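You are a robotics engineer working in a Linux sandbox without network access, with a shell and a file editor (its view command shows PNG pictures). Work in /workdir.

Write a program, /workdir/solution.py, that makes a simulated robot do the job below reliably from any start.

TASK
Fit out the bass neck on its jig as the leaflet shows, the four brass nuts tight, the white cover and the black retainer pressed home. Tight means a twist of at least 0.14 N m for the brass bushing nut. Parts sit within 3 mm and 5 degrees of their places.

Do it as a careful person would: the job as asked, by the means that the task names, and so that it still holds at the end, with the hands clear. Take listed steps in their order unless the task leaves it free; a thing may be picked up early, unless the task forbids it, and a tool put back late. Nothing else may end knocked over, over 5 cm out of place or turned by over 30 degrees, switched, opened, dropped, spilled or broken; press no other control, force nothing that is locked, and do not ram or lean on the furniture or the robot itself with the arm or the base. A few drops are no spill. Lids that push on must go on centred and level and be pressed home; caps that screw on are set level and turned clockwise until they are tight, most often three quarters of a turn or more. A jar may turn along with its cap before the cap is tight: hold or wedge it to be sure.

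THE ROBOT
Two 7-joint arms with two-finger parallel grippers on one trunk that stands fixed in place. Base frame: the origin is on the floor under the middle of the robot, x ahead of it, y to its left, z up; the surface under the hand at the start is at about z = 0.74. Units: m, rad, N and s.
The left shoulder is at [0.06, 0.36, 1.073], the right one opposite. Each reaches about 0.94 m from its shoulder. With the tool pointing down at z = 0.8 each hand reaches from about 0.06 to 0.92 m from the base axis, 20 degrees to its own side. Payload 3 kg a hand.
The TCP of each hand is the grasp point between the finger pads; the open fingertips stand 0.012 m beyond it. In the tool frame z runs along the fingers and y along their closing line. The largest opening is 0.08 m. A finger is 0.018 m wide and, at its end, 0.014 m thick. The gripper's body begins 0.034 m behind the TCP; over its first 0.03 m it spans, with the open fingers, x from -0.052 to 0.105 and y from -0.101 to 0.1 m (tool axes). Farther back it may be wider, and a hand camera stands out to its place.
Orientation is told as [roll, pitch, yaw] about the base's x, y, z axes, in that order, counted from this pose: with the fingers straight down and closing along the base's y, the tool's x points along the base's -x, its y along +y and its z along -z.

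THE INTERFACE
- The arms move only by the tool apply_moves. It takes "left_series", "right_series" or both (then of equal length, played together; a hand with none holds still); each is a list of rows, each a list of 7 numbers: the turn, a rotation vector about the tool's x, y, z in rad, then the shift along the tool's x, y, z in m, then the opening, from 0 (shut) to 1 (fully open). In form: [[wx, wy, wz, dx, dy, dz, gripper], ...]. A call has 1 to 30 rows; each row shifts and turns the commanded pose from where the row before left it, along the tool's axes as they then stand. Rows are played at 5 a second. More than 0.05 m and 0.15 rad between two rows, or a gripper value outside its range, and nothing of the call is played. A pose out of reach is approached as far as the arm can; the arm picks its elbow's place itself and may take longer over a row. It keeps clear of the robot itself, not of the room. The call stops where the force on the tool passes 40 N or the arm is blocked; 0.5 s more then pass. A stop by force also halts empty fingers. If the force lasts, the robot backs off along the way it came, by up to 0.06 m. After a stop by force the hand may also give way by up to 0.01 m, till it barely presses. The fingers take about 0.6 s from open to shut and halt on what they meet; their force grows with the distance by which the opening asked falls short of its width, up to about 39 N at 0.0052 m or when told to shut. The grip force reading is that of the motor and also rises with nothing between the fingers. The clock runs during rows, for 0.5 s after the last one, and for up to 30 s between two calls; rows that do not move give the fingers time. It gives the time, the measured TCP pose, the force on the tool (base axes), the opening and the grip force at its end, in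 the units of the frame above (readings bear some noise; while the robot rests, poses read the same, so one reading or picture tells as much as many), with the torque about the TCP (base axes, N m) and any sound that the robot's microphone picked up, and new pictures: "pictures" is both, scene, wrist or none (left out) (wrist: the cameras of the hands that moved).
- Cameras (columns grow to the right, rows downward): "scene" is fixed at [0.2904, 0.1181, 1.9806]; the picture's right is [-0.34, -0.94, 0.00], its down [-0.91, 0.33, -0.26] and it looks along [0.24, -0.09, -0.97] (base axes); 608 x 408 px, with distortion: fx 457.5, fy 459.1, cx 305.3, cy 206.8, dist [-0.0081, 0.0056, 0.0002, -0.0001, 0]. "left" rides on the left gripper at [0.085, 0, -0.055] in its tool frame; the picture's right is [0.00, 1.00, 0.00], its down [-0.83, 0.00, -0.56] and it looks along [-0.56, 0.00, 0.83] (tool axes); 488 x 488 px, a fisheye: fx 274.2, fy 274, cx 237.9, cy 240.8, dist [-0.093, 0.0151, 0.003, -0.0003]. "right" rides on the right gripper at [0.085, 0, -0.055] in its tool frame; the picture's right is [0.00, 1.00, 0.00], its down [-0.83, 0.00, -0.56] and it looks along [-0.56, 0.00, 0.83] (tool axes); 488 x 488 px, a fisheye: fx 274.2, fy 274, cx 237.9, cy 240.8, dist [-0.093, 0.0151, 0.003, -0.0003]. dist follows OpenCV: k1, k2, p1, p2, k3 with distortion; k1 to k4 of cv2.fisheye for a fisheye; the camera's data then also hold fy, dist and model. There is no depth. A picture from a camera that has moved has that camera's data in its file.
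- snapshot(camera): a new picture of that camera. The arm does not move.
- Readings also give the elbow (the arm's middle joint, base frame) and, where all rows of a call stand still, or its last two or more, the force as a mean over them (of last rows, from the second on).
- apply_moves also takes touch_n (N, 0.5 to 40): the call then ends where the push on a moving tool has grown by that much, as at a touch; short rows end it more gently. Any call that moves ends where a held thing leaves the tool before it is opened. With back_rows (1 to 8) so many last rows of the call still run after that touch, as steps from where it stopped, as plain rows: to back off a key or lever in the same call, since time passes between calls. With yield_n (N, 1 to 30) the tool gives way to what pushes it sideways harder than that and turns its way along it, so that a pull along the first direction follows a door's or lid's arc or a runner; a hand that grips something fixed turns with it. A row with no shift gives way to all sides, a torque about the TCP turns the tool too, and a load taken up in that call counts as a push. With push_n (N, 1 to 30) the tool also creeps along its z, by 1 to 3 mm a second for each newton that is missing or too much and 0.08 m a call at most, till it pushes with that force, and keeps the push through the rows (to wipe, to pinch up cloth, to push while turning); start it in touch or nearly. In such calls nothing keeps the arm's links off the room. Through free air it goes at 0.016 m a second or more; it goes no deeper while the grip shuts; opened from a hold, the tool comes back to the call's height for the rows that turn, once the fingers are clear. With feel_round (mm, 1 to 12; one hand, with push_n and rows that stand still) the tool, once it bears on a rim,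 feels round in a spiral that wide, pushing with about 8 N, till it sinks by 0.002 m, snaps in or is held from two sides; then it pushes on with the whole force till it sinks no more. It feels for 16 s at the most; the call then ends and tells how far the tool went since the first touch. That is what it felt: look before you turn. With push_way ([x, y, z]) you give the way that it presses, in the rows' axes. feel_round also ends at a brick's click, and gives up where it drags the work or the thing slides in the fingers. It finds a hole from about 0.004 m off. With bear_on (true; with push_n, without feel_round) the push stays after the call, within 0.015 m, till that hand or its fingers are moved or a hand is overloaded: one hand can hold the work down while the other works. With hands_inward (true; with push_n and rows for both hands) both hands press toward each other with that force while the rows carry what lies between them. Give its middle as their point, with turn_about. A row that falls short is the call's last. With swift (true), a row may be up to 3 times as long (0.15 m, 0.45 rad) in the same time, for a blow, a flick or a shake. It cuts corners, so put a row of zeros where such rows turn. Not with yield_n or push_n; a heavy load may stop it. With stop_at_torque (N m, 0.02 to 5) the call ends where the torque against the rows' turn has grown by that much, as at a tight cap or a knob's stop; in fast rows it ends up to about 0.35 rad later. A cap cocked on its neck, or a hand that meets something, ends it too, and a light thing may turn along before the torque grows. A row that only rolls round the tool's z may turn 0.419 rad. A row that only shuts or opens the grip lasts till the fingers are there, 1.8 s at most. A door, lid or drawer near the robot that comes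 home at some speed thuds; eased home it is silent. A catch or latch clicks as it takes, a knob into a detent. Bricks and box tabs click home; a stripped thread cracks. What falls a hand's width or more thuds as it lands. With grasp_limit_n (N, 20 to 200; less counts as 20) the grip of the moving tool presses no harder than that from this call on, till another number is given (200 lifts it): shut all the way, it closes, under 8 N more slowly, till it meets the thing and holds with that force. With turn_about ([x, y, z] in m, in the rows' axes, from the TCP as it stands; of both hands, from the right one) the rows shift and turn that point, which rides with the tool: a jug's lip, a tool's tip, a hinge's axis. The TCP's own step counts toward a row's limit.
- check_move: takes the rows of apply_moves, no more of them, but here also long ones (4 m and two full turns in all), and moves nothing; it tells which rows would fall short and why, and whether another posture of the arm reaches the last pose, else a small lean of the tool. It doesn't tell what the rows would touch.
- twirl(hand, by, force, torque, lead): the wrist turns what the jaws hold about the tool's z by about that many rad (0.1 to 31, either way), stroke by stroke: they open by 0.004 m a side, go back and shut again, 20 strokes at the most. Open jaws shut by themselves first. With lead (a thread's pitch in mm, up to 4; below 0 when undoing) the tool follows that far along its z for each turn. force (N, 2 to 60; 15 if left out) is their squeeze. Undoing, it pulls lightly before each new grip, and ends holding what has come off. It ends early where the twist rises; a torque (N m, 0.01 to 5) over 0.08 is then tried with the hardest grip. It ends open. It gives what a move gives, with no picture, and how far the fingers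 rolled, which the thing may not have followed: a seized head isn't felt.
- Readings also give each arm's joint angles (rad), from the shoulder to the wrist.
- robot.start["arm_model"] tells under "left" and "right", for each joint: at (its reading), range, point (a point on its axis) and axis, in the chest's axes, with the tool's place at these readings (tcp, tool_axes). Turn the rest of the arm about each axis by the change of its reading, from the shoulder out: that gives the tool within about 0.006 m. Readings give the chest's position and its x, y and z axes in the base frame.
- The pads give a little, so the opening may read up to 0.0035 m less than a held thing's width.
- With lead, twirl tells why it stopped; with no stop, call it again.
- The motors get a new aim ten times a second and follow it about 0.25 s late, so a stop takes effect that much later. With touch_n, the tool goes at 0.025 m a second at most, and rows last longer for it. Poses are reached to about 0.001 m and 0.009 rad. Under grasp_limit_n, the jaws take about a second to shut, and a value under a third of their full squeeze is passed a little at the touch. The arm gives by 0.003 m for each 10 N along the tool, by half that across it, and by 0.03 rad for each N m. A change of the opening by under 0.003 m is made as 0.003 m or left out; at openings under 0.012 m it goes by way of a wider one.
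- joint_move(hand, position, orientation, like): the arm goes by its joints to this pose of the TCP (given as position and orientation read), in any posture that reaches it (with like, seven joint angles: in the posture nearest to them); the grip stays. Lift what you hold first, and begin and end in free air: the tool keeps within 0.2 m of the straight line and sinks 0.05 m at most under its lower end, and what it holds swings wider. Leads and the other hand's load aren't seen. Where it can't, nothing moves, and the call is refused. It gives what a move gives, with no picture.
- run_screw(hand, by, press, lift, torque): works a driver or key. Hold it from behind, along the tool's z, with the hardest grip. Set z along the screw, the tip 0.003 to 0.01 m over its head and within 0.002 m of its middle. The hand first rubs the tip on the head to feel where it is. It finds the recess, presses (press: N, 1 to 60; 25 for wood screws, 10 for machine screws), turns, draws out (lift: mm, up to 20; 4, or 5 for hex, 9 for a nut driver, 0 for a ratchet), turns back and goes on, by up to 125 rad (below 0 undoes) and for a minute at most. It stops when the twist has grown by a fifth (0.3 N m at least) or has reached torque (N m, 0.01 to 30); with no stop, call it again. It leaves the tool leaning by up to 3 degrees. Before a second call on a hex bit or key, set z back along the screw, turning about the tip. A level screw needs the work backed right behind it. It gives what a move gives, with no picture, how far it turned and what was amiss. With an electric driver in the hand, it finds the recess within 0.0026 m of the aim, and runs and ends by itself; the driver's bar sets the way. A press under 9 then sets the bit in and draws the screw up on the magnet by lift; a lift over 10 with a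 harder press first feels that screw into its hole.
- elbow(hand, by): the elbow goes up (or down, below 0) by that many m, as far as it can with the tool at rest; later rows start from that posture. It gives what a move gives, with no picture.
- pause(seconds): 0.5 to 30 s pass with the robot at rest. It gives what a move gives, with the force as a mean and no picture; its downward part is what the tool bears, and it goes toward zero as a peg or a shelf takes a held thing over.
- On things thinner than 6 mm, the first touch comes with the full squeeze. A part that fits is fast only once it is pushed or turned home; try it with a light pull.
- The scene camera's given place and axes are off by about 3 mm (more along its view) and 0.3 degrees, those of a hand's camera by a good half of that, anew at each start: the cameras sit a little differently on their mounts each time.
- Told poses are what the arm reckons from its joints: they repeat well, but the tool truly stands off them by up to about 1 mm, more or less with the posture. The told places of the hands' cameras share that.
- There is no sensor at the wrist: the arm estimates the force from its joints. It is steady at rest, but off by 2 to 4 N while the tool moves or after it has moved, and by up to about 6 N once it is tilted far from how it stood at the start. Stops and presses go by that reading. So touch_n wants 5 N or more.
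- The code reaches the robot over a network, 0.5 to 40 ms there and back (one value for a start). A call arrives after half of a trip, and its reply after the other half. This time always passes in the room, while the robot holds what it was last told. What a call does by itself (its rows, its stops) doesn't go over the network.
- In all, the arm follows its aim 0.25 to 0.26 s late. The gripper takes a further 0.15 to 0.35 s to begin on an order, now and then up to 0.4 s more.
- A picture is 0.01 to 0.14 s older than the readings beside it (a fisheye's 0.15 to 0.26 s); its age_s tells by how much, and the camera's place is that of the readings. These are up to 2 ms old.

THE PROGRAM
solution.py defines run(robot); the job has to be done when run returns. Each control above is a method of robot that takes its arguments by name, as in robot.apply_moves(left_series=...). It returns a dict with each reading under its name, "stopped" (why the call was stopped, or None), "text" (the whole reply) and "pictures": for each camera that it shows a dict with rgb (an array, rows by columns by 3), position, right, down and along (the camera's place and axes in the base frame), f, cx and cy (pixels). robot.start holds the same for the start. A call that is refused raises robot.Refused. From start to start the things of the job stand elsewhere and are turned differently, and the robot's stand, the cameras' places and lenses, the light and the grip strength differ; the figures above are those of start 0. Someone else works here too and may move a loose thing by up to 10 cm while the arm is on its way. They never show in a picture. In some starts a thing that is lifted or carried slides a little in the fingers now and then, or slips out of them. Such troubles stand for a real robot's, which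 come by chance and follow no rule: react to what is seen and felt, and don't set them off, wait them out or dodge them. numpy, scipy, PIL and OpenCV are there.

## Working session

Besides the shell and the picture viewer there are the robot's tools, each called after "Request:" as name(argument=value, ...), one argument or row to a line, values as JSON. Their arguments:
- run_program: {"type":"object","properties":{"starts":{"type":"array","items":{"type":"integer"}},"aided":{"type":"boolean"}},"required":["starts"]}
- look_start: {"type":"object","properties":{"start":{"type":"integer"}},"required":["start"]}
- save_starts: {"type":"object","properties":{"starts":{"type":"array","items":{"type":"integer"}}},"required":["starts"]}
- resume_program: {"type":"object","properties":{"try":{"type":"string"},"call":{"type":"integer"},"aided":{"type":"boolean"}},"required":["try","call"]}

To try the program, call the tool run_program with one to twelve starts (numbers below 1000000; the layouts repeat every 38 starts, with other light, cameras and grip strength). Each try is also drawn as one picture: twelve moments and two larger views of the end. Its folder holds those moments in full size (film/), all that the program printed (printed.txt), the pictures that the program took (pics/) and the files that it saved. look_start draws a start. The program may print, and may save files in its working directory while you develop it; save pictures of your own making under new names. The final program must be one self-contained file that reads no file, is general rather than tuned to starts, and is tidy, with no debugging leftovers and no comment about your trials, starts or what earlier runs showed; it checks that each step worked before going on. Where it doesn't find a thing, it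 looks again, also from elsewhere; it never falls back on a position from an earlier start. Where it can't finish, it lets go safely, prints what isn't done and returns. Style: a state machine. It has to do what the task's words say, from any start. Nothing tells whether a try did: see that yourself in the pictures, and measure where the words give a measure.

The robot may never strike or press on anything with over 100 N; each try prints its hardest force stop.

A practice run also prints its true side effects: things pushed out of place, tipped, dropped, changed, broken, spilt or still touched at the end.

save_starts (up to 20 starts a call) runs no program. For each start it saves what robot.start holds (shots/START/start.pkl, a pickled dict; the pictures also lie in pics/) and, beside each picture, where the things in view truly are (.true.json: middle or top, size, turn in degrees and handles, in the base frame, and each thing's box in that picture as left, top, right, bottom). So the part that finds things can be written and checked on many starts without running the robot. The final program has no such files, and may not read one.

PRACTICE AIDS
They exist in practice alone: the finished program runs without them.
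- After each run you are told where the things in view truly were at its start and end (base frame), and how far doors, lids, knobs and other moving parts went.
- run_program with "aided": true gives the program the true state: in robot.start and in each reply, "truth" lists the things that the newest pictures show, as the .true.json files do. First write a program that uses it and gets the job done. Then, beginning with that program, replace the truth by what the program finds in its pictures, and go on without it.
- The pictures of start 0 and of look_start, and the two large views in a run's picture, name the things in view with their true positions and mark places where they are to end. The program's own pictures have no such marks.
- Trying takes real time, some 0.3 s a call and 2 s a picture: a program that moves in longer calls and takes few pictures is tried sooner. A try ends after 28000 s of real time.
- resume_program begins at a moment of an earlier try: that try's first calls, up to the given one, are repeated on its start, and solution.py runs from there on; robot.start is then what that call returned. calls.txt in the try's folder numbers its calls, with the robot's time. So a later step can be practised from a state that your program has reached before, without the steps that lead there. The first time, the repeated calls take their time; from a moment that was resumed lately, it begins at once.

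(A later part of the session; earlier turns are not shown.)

```bash
cd /workdir && cat src/g_planner.py
```

```text
# ---------------------------------------------------------------- ways to hold a part

NECKS = Kind("neck", NECK, 1, [UP], 360, None, None)

# A pinch: the spot between the pads and their closing directions (degrees) in the part's frame, the width there, how
# far the fingertips may reach past the spot (mm), a penalty, and whether the part can be put in its seat that way.
Pinch = collections.namedtuple("Pinch", "spot yaws width depths penalty fitting")
ALL_ROUND, ACROSS, ALONG = range(0, 360, 15), (90, 270), (0, 180)
PINCHES = {
    NECKS: [Pinch((x, 0, -2), ACROSS, 48, (4,), abs(x + 300) / 20, True) for x in (-300, -275, -325)],
    HEADS: [Pinch((0, 0, 26), ALL_ROUND, 13.7, (9, 5), 0, True), Pinch((0, 0, 8), ACROSS, 26, (6, 2), 1, False)]
    + [Pinch((0, y, 7), ALONG, 23.6, (4.5, 2), 1, False) for y in (-9, 9)],
    WASHERS: [Pinch((0, 0, 0.75), ALL_ROUND, 22.6, (3.75,), 0, True), Pinch((0, 0, 0.75), ALL_ROUND, 22.6, (0.75,), 2.5, True)],
    NUTS: [Pinch((0, 0, 4), range(0, 360, 60), 19, (2.5, 1.5, 0.5), 0, True),
           Pinch((0, 0, 4), range(15, 360, 30), 21.2, (2.5, 0.5), 0.8, True),
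           Pinch((0, 0, 4), range(30, 360, 60), 21.9, (4, 2.5), 0.8, True)],
    BONES: [Pinch((x, 0, 8.5), ACROSS, 5, (2.2, 1), abs(x) / 15, True) for x in (0, -10, 10)]
    + [Pinch((0, 0, 9.6), ACROSS, 5, (0.9,), 1, True), Pinch((0, 0, 5.6), ALONG, 40, (4, 1.7, 0.5), 0.5, False)],
    RETAINERS: [Pinch((0, 0, 17), ALL_ROUND, 18.8, (4.5, 2.2), 0, True), Pinch((0, 0, 11.6), ALL_ROUND, 9, (2,), 0.3, False),
                Pinch((0, 0, 5), ALL_ROUND, 4.9, (2.5,), 0.8, False)],
    COVERS: [Pinch((-10, 0, 8.25), ACROSS, 21.6, (3.2, 1.55), 0, True),
             Pinch((0.15, 0, 8.25), ALONG, 40.1, (4, 1.55), 0.3, False)],
}

# How a part is seated: how far above its final place it is let go (mm), how widely it is felt into place (mm), with what force.
Seating = collections.namedtuple("Seating", "release feel force")
SEATING = {NECKS: Seating(0, 0, 0), HEADS: Seating(0, 3, 8), WASHERS: Seating(3.5, 2, 6), NUTS: Seating(6.3, 0, 0),
           BONES: Seating(0, 2, 8), RETAINERS: Seating(0, 2, 15), COVERS: Seating(2, 2, 12)}

# How far a part may lean (rad) when it is set down, and still right itself.
SWAY = {HEADS: 0.34, WASHERS: 0.5, NUTS: 0.7, BONES: 0.22, RETAINERS: 0, COVERS: 0}

# A grip: the tool's pose in the part's frame, the width, a penalty, and whether it serves for seating.
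Grip = collections.namedtuple("Grip", "tool width penalty fitting")


def opening_for(width):
    return width + 6 * MM if width < 45 * MM else 70 * MM


@functools.cache
def grips_of(kind):
    """Every grip in which only the pads meet the part."""
    grips = []
    for pinch in PINCHES[kind]:
        spot, width = np.array(pinch.spot) * MM, pinch.width * MM
        for yaw, pitch in itertools.product(pinch.yaws, range(0, 360, 5)):
            axes = pointing(math.radians(yaw - 90), math.radians(pitch))
            points = (kind.shape.points - spot) @ axes / MM
            wide = np.abs(points[:, 1]) > pinch.width / 2 + 0.7
            for depth, side in itertools.product(pinch.depths, (0, -6, 6)):
                x, z = np.abs(points[:, 0] + side), points[:, 2] + 12 - depth
                if not (wide & (x < 10) & (z < 12.3) | (x < 21) & (z < -31)).any():
                    penalty = pinch.penalty + 0.15 * (pinch.depths[0] - depth) + 0.05 * abs(side)
                    grips.append(Grip(pose(spot - axes @ [side, 0, 12 - depth] * MM, axes), width, penalty, pinch.fitting))
    return grips


# ---------------------------------------------------------------- room for the hands

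def skin(boxes, spacing):
    """Points over the faces of the boxes."""
    found = []
    for low, high in boxes:
        grid = np.stack(np.meshgrid(*(np.linspace(a, b, math.ceil((b - a) / spacing) + 1) for a, b in zip(low, high))), -1)
        found.append(grid[((grid == low) | (grid == high)).any(-1)])
    return np.vstack(found)


def swept_fingers(width, opening):
    """The boxes that the fingers pass through from one width to the other."""
    both = np.array([finger_boxes(width), finger_boxes(opening)])
    return np.stack([both[:, :, 0].min(0), both[:, :, 1].max(0)], 1)


BODY_SKIN, NO_LOAD = skin(BODY_BOXES, 12 * MM), np.zeros((0, 3))


class Room:
    """Tells where the hand fits among the things of a terrain."""

    def __init__(self, terrain):
        self.terrain = terrain
        self.grown = functools.cache(lambda margin: terrain.grown(margin * MM))

    def headroom(self, margin, tools, points):
        """How far the lowest of the tool's points stays above things widened by the margin (mm), at each of the poses."""
        placed = points @ tools[:, :3, :3].transpose(0, 2, 1) + tools[:, None, :3, 3]
        return (placed[..., 2] - self.grown(margin).at(placed)).min(1)

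    def crowding(self, tools, width):
        """How close the hand comes to things when it grips that width at these poses; infinite where it would hit them."""
        boxes, cost = swept_fingers(width, opening_for(width)), np.full(len(tools), np.inf)
        fingers, free = skin(boxes, 4 * MM), np.arange(len(tools))
        for margin, points, least in ((1, skin(boxes, 1), -0.2), (4, skin(BODY_BOXES, 1), 3), (1, fingers, -0.2), (4, BODY_SKIN, 3)):
            free = free[self.headroom(margin, tools[free], points) > least * MM]
        opened = skin(finger_boxes(opening_for(width)), 4 * MM)
        cost[free] = sum(toll * (self.headroom(margin, tools[free], points) < least * MM)
                         for margin, points, least, toll in ((2, opened, -0.2, 1), (4, opened, -0.2, 0.5), (9, BODY_SKIN, 6, 1)))
        return cost

    def in_free_air(self, tools, opening, load=NO_LOAD):
        """By how much the hand and its load have more than enough height at these poses."""
        points = np.vstack([skin(finger_boxes(opening), 9 * MM), BODY_SKIN, load])
        return self.headroom(9, np.array(tools), points) - 12 * MM

    def route(self, hand, target, load):
        """Stations that take the hand over everything to the target: up, across and down."""
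        routes = []
        for pull in (0, 0.06, 0.12, 0.2):
            corners = [hand.aim] + [hand.drawn_in(end, pull) for end in (hand.aim, target) if pull] + [target]
            way = np.array([one for a, b in itertools.pairwise(corners) for one in hand.between(a, b, hand.rows_needed(a, b, 0.07))])
            spare = self.in_free_air(way, max(hand.opening, hand.width), load)
            height = max(way[spare < 0, 2, 3] - spare[spare < 0], default=0)
            way[:, 2, 3] = np.maximum(way[:, 2, 3], height)
            stations = [shifted(corner, UP * max(height - corner[2, 3], 0)) for corner in corners] + [target]
            legs = [gap(a, b) for a, b in itertools.pairwise([hand.aim] + stations)]
            length = sum(far for far, _ in legs) + (hand.spare_reach(way).min() < 3 * MM)
            routes.append((length, [station for station, leg in zip(stations, legs) if max(leg) > 0.5 * MM] or [target]))
            if length < gap(hand.aim, target)[0] + 0.15:
                break
        return min(routes, key=lambda route: route[0])[1]

    def viewpoints(self, hand, spot, distance, count):
        """The cost and the poses of so many clear views of the spot from different sides."""
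        ranges, yaws, pitches = (1, 1.35, 1.7), np.radians(range(0, 360, 30)), (-0.2, 0.1, 0.35)
        choices = list(itertools.product(ranges, yaws, pitches))
        tools = np.array([camera_on(spot, distance * far, yaw, pitch) for far, yaw, pitch in choices])
        eyes = (tools @ CAMERA_SEAT)[:, :3, 3]
        around = spot + np.array([[0, 0, 0], [1, 1, 0], [1, -1, 0], [-1, 1, 0], [-1, -1, 0]]) * 8 * MM
        around[:, 2] = np.maximum(around[:, 2], self.terrain.at(around))
        hidden = np.array([self.terrain.hides(around, eye).mean() for eye in eyes])
        turning = np.abs(hand.wrist(tools) - hand.wrist(hand.aim))
        cost = hand.strain(tools) + 5 * hidden + 0.1 * turning + [2 * (far - 1) - 1.5 * pitch for far, _, pitch in choices]
        cost[self.in_free_air(tools, 0.08) < 0] = np.inf
        total, chosen = 0, []
        for _ in range(count):
            best = cost.argmin()
            total += cost[best]
            chosen.append(tools[best])
            cost += 20 * np.maximum(unit(eyes - spot) @ unit(eyes[best] - spot) - 0.75, 0)
        return total, chosen


# ---------------------------------------------------------------- choosing hands and grips

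Hold = collections.namedtuple("Hold", "cost hand grip place")

# The poses at which the right and the left hand meet, tip to tip, to pass a part on.
MEETING = {"right": pose([0.4, 0, 0.97], pointing(math.pi / 2, -math.pi / 2)),
           "left": pose([0.4, 0, 0.97], turn([-math.pi / 2, 0, 0]) @ pointing())}


def holds(hand, grips, places, room, shunned=()):
    """The grips in which the hand can have the part at one of the places, each with the best of them; the best first."""
    found = []
    for width in sorted({grip.width for grip in grips}):
        alike = [grip for grip in grips if grip.width == width]
        tools = np.array(places)[None] @ np.array([grip.tool for grip in alike])[:, None]
        cost = hand.strain(tools) + 0.4 * (hand.side == "left")
        for tool in shunned:
            cost += 1.5 * ((tools[..., :3, :3] * tool[:3, :3]).sum((-1, -2)) > 2.85)
        possible = np.isfinite(cost) & (cost <= np.sort(cost, 1)[:, min(7, len(places) - 1), None])
        cost[~possible] = np.inf
        cost[possible] += room.crowding(tools[possible], width)
        found += [Hold(row.min() + grip.penalty, hand, grip, places[row.argmin()])
                  for grip, row in zip(alike, cost) if np.isfinite(row.min())]
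    return sorted(found, key=lambda hold: hold.cost)


def best_carry(picks, goals, room, seating):
    """Of the picks, the one whose grip also serves best at one of the goals: (cost, pick, put), or None."""
    picks, best = [pick for pick in picks if pick.grip.fitting or not seating], None
    for first in range(0, len(picks), 60):
        if best and picks[first].cost > best[0]:
            break
        for hand in {pick.hand: None for pick in picks[first:first + 60]}:
            batch = {id(pick.grip): pick for pick in picks[first:first + 60] if pick.hand is hand}
            for put in holds(hand, [pick.grip for pick in batch.values()], goals, room):
                pick = batch[id(put.grip)]
                cost = pick.cost + put.cost - put.grip.penalty
                best = (cost, pick, put) if not best or cost < best[0] else best
    return best


def fingers_clash(a, b):
    """Whether two hands get in each other's way when they hold a part in these grips."""
    points = apply(inverse(a.tool) @ b.tool, skin([*swept_fingers(b.width, opening_for(b.width)), BODY_BOXES[0]], 3 * MM))
    boxes = [*swept_fingers(a.width, opening_for(a.width)), *BODY_BOXES]
    return any(((points > low - 0.3 * MM) & (points < high + 0.3 * MM)).all(1).any() for low, high in boxes)


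def best_handover(picks, puts):
    """The pick and the put with the other hand whose grips lie best for passing the part on: (cost, pick, put), or None."""
    pairs = []
    for giver, taker in (("right", "left"), ("left", "right")):
        givers, takers = ([hold for hold in group if hold.hand.side == side][:1500] for group, side in ((picks, giver), (puts, taker)))
        if givers and takers:
            facing = (inverse(MEETING[giver]) @ MEETING[taker])[:3, :3]
            wanted = np.array([(hold.grip.tool[:3, :3] @ facing).ravel() for hold in givers])
            off = np.arccos(np.clip((wanted @ np.array([hold.grip.tool[:3, :3].ravel() for hold in takers]).T - 1) / 2, -1, 1))
            cost = np.add.outer([hold.cost for hold in givers], [hold.cost for hold in takers]) + np.where(off < 0.85, off, np.inf)
            for i, j in zip(*np.unravel_index(np.argsort(cost, None)[:300], cost.shape)):
                pairs += [(cost[i, j], givers[i], takers[j])] if np.isfinite(cost[i, j]) else []
    pairs.sort(key=lambda pair: pair[0])
    return next((pair for pair in pairs if not fingers_clash(pair[1].grip, pair[2].grip)), None)
```

```bash
cd /workdir && cat src/h_bench.py
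```

```text
# ---------------------------------------------------------------- what is known of the bench

FASTENED = (NUTS, RETAINERS, COVERS)


class Part:
    """A thing of the kit and where it is."""

    def __init__(self, kind, place):
        self.kind, self.place = kind, place

    @property
    def middle(self):
        return middle_of(self.kind, self.place)


class Seat:
    """Where a part is to be put (mm): on the jig for machine heads and the neck, on the neck for the rest."""

    def __init__(self, kind, x, y, z, yaw=0.0):
        self.kind, self.local = kind, pose(np.array([x, y, z]) * MM, yaw=yaw)
        self.part, self.fastened = None, False


def likenesses(kind):
    """The poses in a part's own frame that it may take just as well in its seat."""
    turns = [pose(yaw=yaw) for yaw in np.radians(range(0, 360, 15 if kind.period < 180 else kind.period))]
    flip = pose(2 * kind.shape.middle, turn([math.pi, 0, 0]))
    return turns + [one @ flip for one in turns if kind in (WASHERS, NUTS)]


def on_table(kind, spot, axes):
    """The pose with these axes in which such a part touches the table, its middle over the spot."""
    return pose([*(spot[:2] - (axes @ kind.shape.middle)[:2]), TABLE - (kind.shape.corners @ axes[2]).min()], axes)


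class Bench:
    """The fixed things, the loose parts and the seats. failures holds the spots at which steps went wrong."""

    def __init__(self, jig, leaflet):
        self.jig, self.leaflet, self.board, self.corner, self.neck = jig, leaflet, None, None, None
        self.loose, self.last_seen, self.failures, self.passed_over = [], {}, [], []
        self.seats = [Seat(HEADS, x, y, (POCKET_FLOOR - PLATE_TOP) / MM, math.copysign(math.pi / 2, y)) for x, y in POSTS]
        self.seats += [Seat(NECKS, 0, 0, (HEAD_TOP - PLATE_TOP) / MM)]
        self.seats += [Seat(kind, x, y, z) for kind, z in ((WASHERS, 0.5), (NUTS, 2)) for x, y in POSTS]
        self.seats += [Seat(BONES, SLOT_X, 0, SLOT_FLOOR, math.pi / 2), Seat(RETAINERS, 0, 0, -8), Seat(COVERS, COVER_X, 0, -6.7)]

    def place_of(self, seat):
        return (self.jig if seat.kind in (HEADS, NECKS) else self.neck.place) @ seat.local

    def goals(self, seat):
        """The poses at which a part may be let go at its seat."""
        place = shifted(self.place_of(seat), UP * SEATING[seat.kind].release * MM)
        return [place @ likeness for likeness in likenesses(seat.kind)]

    def open_seats(self, kind):
        return [seat for seat in self.seats if seat.kind is kind and not seat.part]

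    def lying(self, kind):
        return [part for part in self.loose if part.kind is kind]

    def missing(self):
        """How many parts of each kind are neither seated nor known to lie about."""
        counts = {kind: len(self.open_seats(kind)) - len(self.lying(kind)) for kind in KINDS}
        return {kind: count for kind, count in counts.items() if count > 0}

    def sits_in(self, part, seat):
        """Whether the part lies as it should in the seat; a nut, or a part still to be pressed, may stand higher."""
        higher = {NUTS: 8.5, RETAINERS: 4.5, COVERS: 4.5}.get(part.kind, 2) * MM
        for likeness in likenesses(part.kind):
            off = inverse(self.place_of(seat) @ likeness) @ part.place
            height = (part.middle - middle_of(part.kind, self.place_of(seat)))[2]
            if np.linalg.norm(off[:2, 3]) < 2.5 * MM and height < higher and tilt_of(off) < 0.14 and abs(yaw_of(off)) < 0.14:
                return True
        return False

    def enter(self, part):
        """Books a part that was seen, as seated or as loose."""
        seat = next((seat for seat in self.open_seats(part.kind) if self.sits_in(part, seat)), None)
        if seat:
            seat.part = part
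        else:
            self.loose.append(part)

    def strike_off(self, part):
        """Forgets a loose part, all but the spot where it was."""
        self.loose.remove(part)
        self.last_seen[part.kind] = [part.middle]

    def note_failure(self, spot):
        """A loose part at which three steps have failed may be a false sighting: the search passes over it for a while."""
        self.failures.append(spot)
        for part in list(self.loose):
            if sum(np.linalg.norm((part.middle - one)[:2]) < 8 * MM for one in self.failures) > 2:
                self.loose.remove(part)
                self.passed_over.append(part)

    def is_done(self, kind):
        return all(seat.part and (seat.fastened or kind not in FASTENED) for seat in self.seats if seat.kind is kind)

    def terrain(self, without=None, foreseen=False):
        """The map of all that is known, but for one part; if foreseen, with the machine heads and the neck on the jig."""
        terrain = Terrain()
        things = [(JIG_BASE, self.jig, WOOD), (PLATE_RIBS, self.jig, PAINT), (CRADLE, self.jig, CLUTTER), (LEAFLET, self.leaflet, CLUTTER)]
        things += [(BOARD, self.board, WOOD)] * (self.board is not None)
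        if foreseen:
            things += [(seat.kind.shape, self.place_of(seat), CLUTTER) for seat in self.seats if seat.kind in (HEADS, NECKS)]
        elif self.neck and self.neck is not without:
            things += [(NECK, self.neck.place, CLUTTER if self.open_seats(NECKS) else (LACQUER, FRETS, FRETS))]
        for part in self.loose + [seat.part for seat in self.seats if seat.part]:
            if part is not without and part is not self.neck and not (foreseen and part.kind is HEADS):
                things += [(part.kind.shape, part.place, CLUTTER)]
        for thing in things:
            terrain.add(*thing)
        return terrain

    def bears(self, spot):
        """Whether the spot lies well within the table's edges."""
        return (spot[:2] > self.corner + 30 * MM).all()

    def around(self, spot, radius):
        """The plan of the table round the spot."""
        return Plan(np.maximum(spot[:2] - radius, self.corner + 8 * MM), np.maximum(spot[:2], self.corner) + radius, 1.5 * MM)

    def free_spots(self, part):
        """Some roomy spots on the table in front of the jig that will stay free."""
        now, later = self.terrain(part).height, self.terrain(part, foreseen=True).height
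        spots = Plan(self.corner + 40 * MM, self.jig[:2, 3] + [0.1, 0.4], 15 * MM).flat.reshape(-1, 2)
        cost = np.linalg.norm(spots - [0.45, self.jig[1, 3] - 0.05], axis=1)
        for free, enough in ((np.maximum(now, later) < TABLE + MM, 55), (later < TABLE + 38 * MM, 115)):
            room = cv2.distanceTransform(free.astype(np.uint8), cv2.DIST_L2, 5)[Terrain.cells(spots)]
            cost += np.maximum(1 - room / enough, 0) * 2
        chosen = []
        for _ in range(3):
            chosen.append(spots[cost.argmin()])
            cost[np.linalg.norm(spots - chosen[-1], axis=1) < 50 * MM] = np.inf
        return chosen

    def resting_places(self, part, up=UP, lean=0.0):
        """Poses in which the part could be set down on a free spot with that direction of its own up, or leaning from it."""
        widest = 60 if part.kind is COVERS and up is UP else 180
        yaws = yaw_of(self.jig) + np.radians(range(-widest, widest + 1, 30))
        leans = [turn(lean * way) for way in np.array([(1, 0, 0), (-1, 0, 0), (0, 1, 0), (0, -1, 0)])[:4 if lean else 1]]
        return [on_table(part.kind, spot, turn(UP * yaw) @ leant @ turn_onto(up, UP))
                for spot, yaw, leant in itertools.product(self.free_spots(part), yaws, leans)]


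# ---------------------------------------------------------------- plans for one part

# How a part gets on: the pick, the put (with the other hand if it is passed on), and the seat or None for a free spot.
Move = collections.namedtuple("Move", "cost part pick put seat")
# How a part is dragged out of a tight place: by which hand, from which pose of its shut fingers on the part, how far.
Drag = collections.namedtuple("Drag", "cost part hand tool shift")


class Planner:
    """Finds the hands and grips by which parts get to their seats, if need be by way of the table or the other hand."""

    def __init__(self, hands, bench, failed=()):
        self.hands, self.bench, self.failed = hands, bench, failed

    def picks(self, part, room):
        """The holds in which the part can be picked up. The neck is for the left hand, so that the arms need not cross."""
        shunned = [tool for tool in self.failed if np.linalg.norm(tool[:3, 3] - part.middle) < 40 * MM]
        hands = [hand for hand in self.hands if hand.side == "left" or part.kind is not NECKS]
        return sorted((hold for hand in hands for hold in holds(hand, grips_of(part.kind), [part.place], room, shunned)),
                      key=lambda hold: hold.cost)

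    def to_seat(self, parts, seat):
        """The best move that takes one of the parts straight to the seat, or None."""
        moves = []
        for part in parts:
            room = Room(self.bench.terrain(part))
            found = best_carry(self.picks(part, room), self.bench.goals(seat), room, True)
            moves += [Move(found[0], part, *found[1:], seat)] if found else []
            if found and found[0] < 0.9:
                break
        return min(moves, key=lambda move: move.cost, default=None)

    def aside(self, part, picks, room):
        """The best move that stands the part up on a free spot, or None."""
        moves = []
        for share in (0, 0.5, 1) if SWAY[part.kind] else (0,):
            found = best_carry(picks, self.bench.resting_places(part, lean=share * SWAY[part.kind]), room, False)
            moves += [Move(found[0] + 0.4 * share, part, *found[1:], None)] if found else []
        return min(moves, key=lambda move: move.cost, default=None)

    def whole_cost(self, move, room, seat):
        """What it takes to get the part to the seat if this move comes first."""
        cost = move.cost + 1.5 * (move.put.hand is not move.pick.hand)
        if move.seat:
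            return cost
        kind, place = move.part.kind, move.put.place
        stood = Part(kind, on_table(kind, middle_of(kind, place), turn_onto(place[:3, 2], UP) @ place[:3, :3]))
        onward = best_carry(self.picks(stood, room), self.bench.goals(seat), room, True)
        return cost + 0.8 + (onward[0] if onward else 10)

    def as_it_lies(self, part, picks, room):
        """The best move that lays the part on a free spot much as it lies now, or None."""
        up = max(part.kind.rests, key=lambda up: up @ part.place[2, :3])
        found = best_carry(picks, self.bench.resting_places(part, up), room, False)
        return found and Move(found[0], part, *found[1:], None)

    def passed_on(self, part, picks, room, seat):
        """The best move by which one hand passes the part to the other for the seat or a free spot, or None."""
        grips = [grip for grip in grips_of(part.kind) if grip.fitting]
        for goals, goal in ((self.bench.goals(seat), seat), (self.bench.resting_places(part), None)):
            found = best_handover(picks, sorted((put for hand in self.hands for put in holds(hand, grips, goals, room)),
                                                key=lambda put: put.cost))
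            if found:
                return Move(found[0], part, *found[1:], goal)
        return None

    def dragged(self, part, room):
        """The best way to drag the part along the bench to where it can be gripped, or None."""
        points = apply(part.place, part.kind.shape.points)
        top = np.r_[part.middle[:2], points[:, 2].max()]
        leant = [(pointing(yaw, pitch), pitch) for yaw in np.radians(range(0, 360, 15)) for pitch in (0, -0.2, 0.2, -0.4, 0.4, -0.6, 0.6)]
        tools = np.array([pose(top - axes @ [9 * MM * np.sign(-pitch), 0, 12 * MM], axes) for axes, pitch in leant])
        sunk_now, drags = max(sunk(part.kind, part.place, room.terrain), 0), []
        for angle in yaw_of(self.bench.jig) + np.radians(range(0, 360, 15)):
            costs = np.array([hand.strain(tools) for hand in self.hands])
            for step in range(21):
                shift = step * 8 * MM * np.array([math.cos(angle), math.sin(angle), 0])
                place, moved = shifted(part.place, shift), pose(shift) @ tools
                costs = np.maximum(costs, [hand.strain(moved) for hand in self.hands])
                open_to = np.isfinite(costs).any(0)
                costs[:, open_to] += np.where(np.isfinite(room.crowding(moved[open_to], 0)), 0, np.inf)
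                if sunk(part.kind, place, room.terrain) > sunk_now + MM or np.isinf(costs.min()) or not self.bench.bears(top + shift):
                    break
                picks = self.picks(Part(part.kind, place), room) if step in (3, 6, 10, 15, 20) else []
                if picks:
                    hand, tool = np.unravel_index(costs.argmin(), costs.shape)
                    drags.append(Drag(costs.min() + picks[0].cost + 0.06 * step, part, self.hands[hand], tools[tool], shift))
        return min(drags, key=lambda drag: drag.cost, default=None)

    def next_move(self, parts, seat):
        """The move that best brings one of the parts nearer to the seat, or None."""
        direct = self.to_seat(parts, seat)
        if direct and direct.cost < 3:
            return direct
        for part in [direct.part] if direct else parts:
            room = Room(self.bench.terrain(part))
            picks = self.picks(part, room)
            moves = filter(None, (direct, self.aside(part, picks, room), self.passed_on(part, picks, room, seat)))
            move = min(moves, key=lambda move: self.whole_cost(move, room, seat), default=None)
            move = move or self.as_it_lies(part, picks, room) or self.dragged(part, room)
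            if move:
                return move
        return None

    def clearing_move(self):
        """A move for a part that would be hard to get at once the machine heads and the neck are on the jig, or None."""
        for part in self.bench.loose:
            if abs(apply(inverse(self.bench.jig), part.middle)[1]) < 0.16:
                room, future = Room(self.bench.terrain(part)), Room(self.bench.terrain(part, foreseen=True))
                points = apply(part.place, part.kind.shape.points)
                overhung = future.grown(4).at(points) > np.maximum(room.grown(4).at(points), points[:, 2])
                later = [] if overhung.any() else self.picks(part, future)
                if later and later[0].cost < 1.5:
                    continue
                picks = self.picks(part, room)
                if not later or picks and later[0].cost > picks[0].cost + 1:
                    move = self.aside(part, picks, room) or self.as_it_lies(part, picks, room)
                    move = move or not later and self.dragged(part, room)
                    if move:
                        return move
        return None
```

```bash
cd /workdir && cat src/d_hand.py src/b_models.py
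```

```text
# ---------------------------------------------------------------- the robot

class Trouble(Exception):
    """A step did not work out."""


class Rig:
    """The robot with its two hands and its newest readings."""

    def __init__(self, robot):
        self.robot, self.reading = robot, robot.start
        self.left, self.right = Hand(self, "left"), Hand(self, "right")
        self.hands = (self.right, self.left)

    def other(self, hand):
        return self.left if hand is self.right else self.right

    def play(self, series, pictures="none", **options):
        """Plays each hand's rows; tells whether they ran to their end."""
        length = max(len(rows) for rows in series.values())
        for first in range(0, length, 30):
            last = min(first + 30, length)
            parts = {hand.side + "_series": (rows + [[0.0] * 6 + rows[-1][6:]] * length)[first:last]
                     for hand, rows in series.items()}
            self.reading = self.robot.apply_moves(pictures=pictures if last == length else "none", **parts, **options)
            if self.reading["stopped"] or "out of reach" in self.reading["text"]:
                for hand in series:
                    hand.aim = hand.pose
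                return False
        return True

    def go(self, targets, speed=0.24, rest=0, **options):
        """Moves the hands to their targets together; tells whether they got there without a stop."""
        count = max(hand.rows_needed(hand.aim, target, speed) for hand, target in targets.items())
        series = {hand: hand.rows(hand.aim, target, count) + [hand.row()] * rest for hand, target in targets.items()}
        return self.play(series, **options) and all([hand.arrive(target) for hand, target in targets.items()])


class Hand:
    """One arm with its gripper and camera.

    aim is the pose that its motors are taken to aim at. mount is how its camera truly sits, bias how far the tool's
    reading is off from what the camera's place tells, and offset brings that place into accord with the other hand's.
    """

    def __init__(self, rig, side):
        self.rig, self.side, self.sign = rig, side, 1 if side == "left" else -1
        self.shoulder = np.array([0.06, 0.36 * self.sign, 1.073])
        self.parking = pose([0.38, 0.55 * self.sign, 1.05], pointing())
        self.mount, self.bias, self.offset, self.tint = np.eye(4), np.zeros(6), np.zeros(3), None
        self.aim, self.opening, self.easy_posture = self.pose, self.width, list(self.read("joint angles"))

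    def read(self, name):
        return self.rig.reading[f"{self.side}_{name}"]

    @property
    def pose(self):
        axes = Rotation.from_euler("xyz", self.read("orientation")).as_matrix() @ FINGERS_DOWN
        return nudged(pose(self.read("position"), axes), self.bias)

    @property
    def width(self):
        return self.read("width")

    @property
    def last_joint(self):
        return self.read("joint angles")[6]

    @property
    def is_parked(self):
        return gap(self.aim, self.parking)[0] < 20 * MM

    def bearing(self, tools):
        return np.arctan2(tools[..., 1, 3] - self.shoulder[1], tools[..., 0, 3] - self.shoulder[0])

    def wrist(self, tools):
        """How far the last joint stands from the middle of its range at these poses."""
        return wrap(yaw_of(tools[..., :3, :3] @ FINGERS_DOWN) - self.bearing(tools) + self.sign * math.pi / 4)

    def spare_reach(self, tools):
        """How much farther the arm could stretch at these poses."""
        way = tools[..., :3, 2]
        arm = tools[..., :3, 3] - 0.21 * way - self.shoulder
        return 0.719 - np.hypot((arm * way).sum(-1), np.linalg.norm(np.cross(arm, way), axis=-1) - 0.088)

    def strain(self, tools):
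        """How awkward these poses are for the arm; infinite where it cannot take them."""
        lean, bearing, spare = np.arccos(np.clip(-tools[..., 2, 2], -1, 1)), self.bearing(tools), self.spare_reach(tools)
        sideways = tools[..., 1, 2] * np.cos(bearing) - tools[..., 0, 2] * np.sin(bearing)
        wrist = np.abs(self.wrist(tools)) + 0.8 * np.abs(sideways)
        cost = 1.5 * lean + 0.05 * wrist + np.maximum(wrist - 2, 0) + np.maximum(1 - spare / (30 * MM), 0)
        return np.where((lean < 1.1) & (wrist < 2.65) & (spare > 6 * MM), cost, np.inf)

    def drawn_in(self, tool, by):
        """The pose, moved level toward the shoulder."""
        return shifted(tool, by * unit((self.shoulder - tool[:3, 3]) * [1, 1, 0]))

    def swing(self, start, end):
        """The turn from one pose to the other: about the vertical, the way that the wrist allows, and the rest."""
        yaw = self.wrist(end) - self.wrist(start) + self.bearing(end) - self.bearing(start)
        return yaw, turn_vector(start[:3, :3].T @ turn(-UP * yaw) @ end[:3, :3])

    def rows_needed(self, start, end, speed):
        yaw, rest = self.swing(start, end)
        return max(1, math.ceil(gap(start, end)[0] * 5 / speed), math.ceil((abs(yaw) + np.linalg.norm(rest)) / 0.145))

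    def between(self, start, end, count):
        """The poses that cut the way from start to end into so many steps."""
        yaw, rest = self.swing(start, end)
        return [pose(start[:3, 3] + share * (end - start)[:3, 3], turn(UP * yaw * share) @ start[:3, :3] @ turn(rest * share))
                for share in np.linspace(0, 1, count + 1)]

    def row(self, roll=0.0, ahead=0.0):
        return [0.0, 0.0, float(roll), 0.0, 0.0, float(ahead), float(np.clip(self.opening / 0.08, 0, 1))]

    def rows(self, start, end, count):
        steps = [inverse(a) @ b for a, b in itertools.pairwise(self.between(start, end, count))]
        return [turn_vector(step).tolist() + step[:3, 3].tolist() + self.row()[6:] for step in steps]

    def arrive(self, target):
        """Takes in where the tool has come to rest; tells whether that is at the target."""
        far, turned = gap(self.pose, target)
        near = far < 8 * MM and turned < 0.08
        self.aim = nudged(target, 0.4 * step_between(target, self.pose)) if near else self.pose
        return near

    def go(self, target, speed=0.24, **options):
        return self.rig.go({self: target}, speed, **options)

    def follow(self, stations, speed=0.24, rest=0, **options):
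        """Moves through several poses in one go, with a short halt at each corner."""
        rows = []
        for start, end in itertools.pairwise([self.aim] + stations):
            rows += [self.row()] * bool(rows) + self.rows(start, end, self.rows_needed(start, end, speed))
        return self.rig.play({self: rows + [self.row()] * rest}, **options) and self.arrive(stations[-1])

    def land(self, target, tolerance):
        """Comes to the target, anew if need be, till the tool stands within the tolerance sideways."""
        arrived = self.go(target, 0.08, rest=1)
        for _ in range(5):
            miss = step_between(target, self.pose)
            if not arrived or np.linalg.norm(miss[:2]) < tolerance and np.linalg.norm(miss[3:]) < 0.012:
                break
            arrived = self.follow([shifted(target, np.array([1.5, 1.5, 3]) * MM), target], rest=1)
        return arrived

    def ease_to(self, target, force=7):
        """Moves gently till the tool is at the target or bears on something; tells how far short it is held up."""
        way = unit((target - self.pose)[:3, 3])
        for _ in range(3):
            before = self.pose
            free = self.go(target, 0.025, touch_n=force)
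            short, gone = (target - self.pose)[:3, 3] @ way, gap(self.pose, before)[0]
            if short < 0.6 * MM or not free and min(short, gone) < 2.5 * MM:
                break
        return 0.0 if free else short

    def push_down(self, force, rows, **options):
        """Plays the rows while pressing straight down with that force."""
        self.rig.play({self: rows}, push_n=force, push_way=(-self.pose[2, :3]).tolist(), **options)
        self.aim = self.pose

    def roll(self, angle, step, ahead=0.0, **options):
        """Turns the last joint (clockwise seen from the wrist) in rows of that step; tells whether nothing stopped it."""
        count = max(1, math.ceil(abs(angle) / step))
        done = self.rig.play({self: [self.row(angle / count, ahead / count)] * count}, **options)
        self.aim = self.pose
        return done

    def unwind(self):
        """Takes the arm by its joints to the parking place, in a posture like the one it began with."""
        self.rig.reading = self.rig.robot.joint_move(hand=self.side, position=self.parking[:3, 3].tolist(),
                                                     orientation=[0.0, 0.0, 0.0], like=self.easy_posture)
        self.aim = self.pose

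    def set_opening(self, width, **options):
        self.opening = width
        return self.rig.play({self: [self.row()]}, **options)

    def look(self):
        """A picture of the hand's camera, whose told place also shows how far the tool's reading is off."""
        self.rig.play({self: [self.row()]}, pictures="wrist")
        shot = self.rig.reading["pictures"][self.side]
        self.tint = table_tint(shot["rgb"]) if self.tint is None else self.tint
        picture = Picture(shot, self.width, self.mount, self.offset, self.tint)
        change = step_between(self.pose, picture.tool)
        self.bias, self.aim = self.bias + change, nudged(self.aim, change)
        return picture


def camera_on(spot, distance, yaw=0.0, pitch=0.0):
    """The tool's pose at which its camera looks straight at the spot."""
    axes = pointing(yaw, pitch)
    return pose(spot - axes @ (CAMERA_SEAT[:3, 3] + distance * CAMERA_SEAT[:3, 2]), axes)


# ---------------------------------------------------------------- the kit

TABLE = 0.740
PLATE_TOP = TABLE + 35.5 * MM
POCKET_FLOOR = TABLE + 30 * MM
HEAD_TOP = TABLE + 58.7 * MM
BOARD_TOP = TABLE + 8 * MM
POSTS = [(32.5, 24), (32.5, -24), (-32.5, 24), (-32.5, -24)]

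# Jig and neck: the origin lies between the four posts, on the top face; x points to the headstock's tip.
PLATE = Shape([(box(115, 90), -5.5, 0)], [(box(28.6, 25.6, x, y), -5.5, 0) for x, y in POSTS], cell=0.3, spacing=3)
PLATE_RIBS = Shape([(box(115, 90), -6, -5.5)] + [(box(115, width, 0, y), -5.5, 0) for y, width in ((0, 22), (41, 8), (-41, 8))]
                   + [(box(length, 90, x), -5.5, 0) for x, length in ((0, 36), (52.2, 10.6), (-52.2, 10.6))], cell=2, spacing=50)
HEADSTOCK = mirrored([(76, 0.1), (78.4, 4.5), (80, 11), (80, 19.4), (77.3, 27.7), (71.3, 35.5), (63.7, 40), (53, 42.2),
                      (-50, 42.5), (-57.6, 42.1), (-65.2, 40), (-72.8, 36.2), (-80.3, 31.5), (-87.9, 25.8),
                      (-94, 22.1), (-101.6, 20.8), (-106.9, 20.6)])
SLOT_X, SLOT_FLOOR, COVER_X = -115.1, 6.9, -76.9
HEAD = Shape([(HEADSTOCK, -14, 0), (box(4.7, 40.4, SLOT_X + 5.3), 0, 10.7),
              (mirrored([(-107.5, 20.2), (-200, 21.9)]), 2, SLOT_FLOOR), (mirrored([(SLOT_X - 3, 20.3), (-200, 21.9)]), 2, 10.7)],
             [(disc(14.8, x, y), -14, 0) for x, y in POSTS] + [(disc(5.7, sides=12), -8, 0), (disc(7.4, COVER_X, sides=12), -0.5, 0)]
             + [(disc(3.7, COVER_X + x, sides=8), -8, 0) for x in (-11.1, 11.1)], cell=0.3, spacing=2)
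NECK = Shape([(HEADSTOCK, -14, 0), (mirrored([(-107.5, 20.2), (-150, 21)]), -14, 10.7),
              (mirrored([(-150, 21), (-667, 30.5)]), -14, 12)], cell=1, spacing=6)
JIG_BASE = Shape([(box(700, 120, -272.5), -35.5, -18)], cell=2, spacing=50)
CRADLE = Shape([(box(32, 86, -590), -18, 30)], cell=2, spacing=50)

# The parts board: the origin lies in the middle of its top face. The leaflet's lies at the right end of its foot.
BOARD = Shape([(box(219.7, 169.6), -8, 0), (box(30, 30, -70, 52), 0, 11.5), (box(36, 11, 0, 52), 0, 8)]
              + [(box(4.5, 24, x, 52), 0, 5) for x in (65.5, 75.5)] + [(box(9, 29, x, -55), 0, 8) for x in (-78, -26, 26, 78)],
              cell=0.5, spacing=4)
LEAFLET = Shape([(box(440, 200 - 0.4 * z, -215, 100 + 0.2 * z), 0, z + 10) for z in range(0, 290, 10)], cell=10, spacing=500)

# Loose parts: the origin lies on the main axis, at the bottom.
MACHINE_HEAD = Shape([(box(20, 22), 0, 1.2), (box(23.6, 26), 1.2, 14.1), (disc(13.7), 14.1, 36), (disc(8.9), 36, 53.4),
                      (box(22, 4.2, 22.5), 9.6, 11.6), (mirrored([(57.8, 10.4), (52, 13.8), (46.1, 14.3), (33.5, 5.1)]), 10, 11.6)],
                     creases=False)
WASHER = Shape([(disc(22.6, sides=36), 0, 1.5)], [(disc(14.7), 0, 1.5)])
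NUT = Shape([(disc(19 / math.cos(math.pi / 6), sides=6), 0, 8)], [(disc(14), 0, 8)], spacing=1.2)
BONE = Shape([(box(40, 5), 0, 11.2)], spacing=1.2)
COVER = Shape([(mirrored([(20.2, 2.6), (18.7, 4.5), (2.3, 9.05), (-17.8, 10.8), (-19.9, 8.7)]), 6.7, 9.8)]
              + [(disc(3.2, x, sides=8), 0, 6.7) for x in (-11, 11)], spacing=1.2)
RETAINER = Shape([(disc(4.9, sides=16), 0, 8.6), (disc(9), 8.6, 14.6), (disc(18.8, sides=32), 14.6, 19.5)], spacing=1.2)
```

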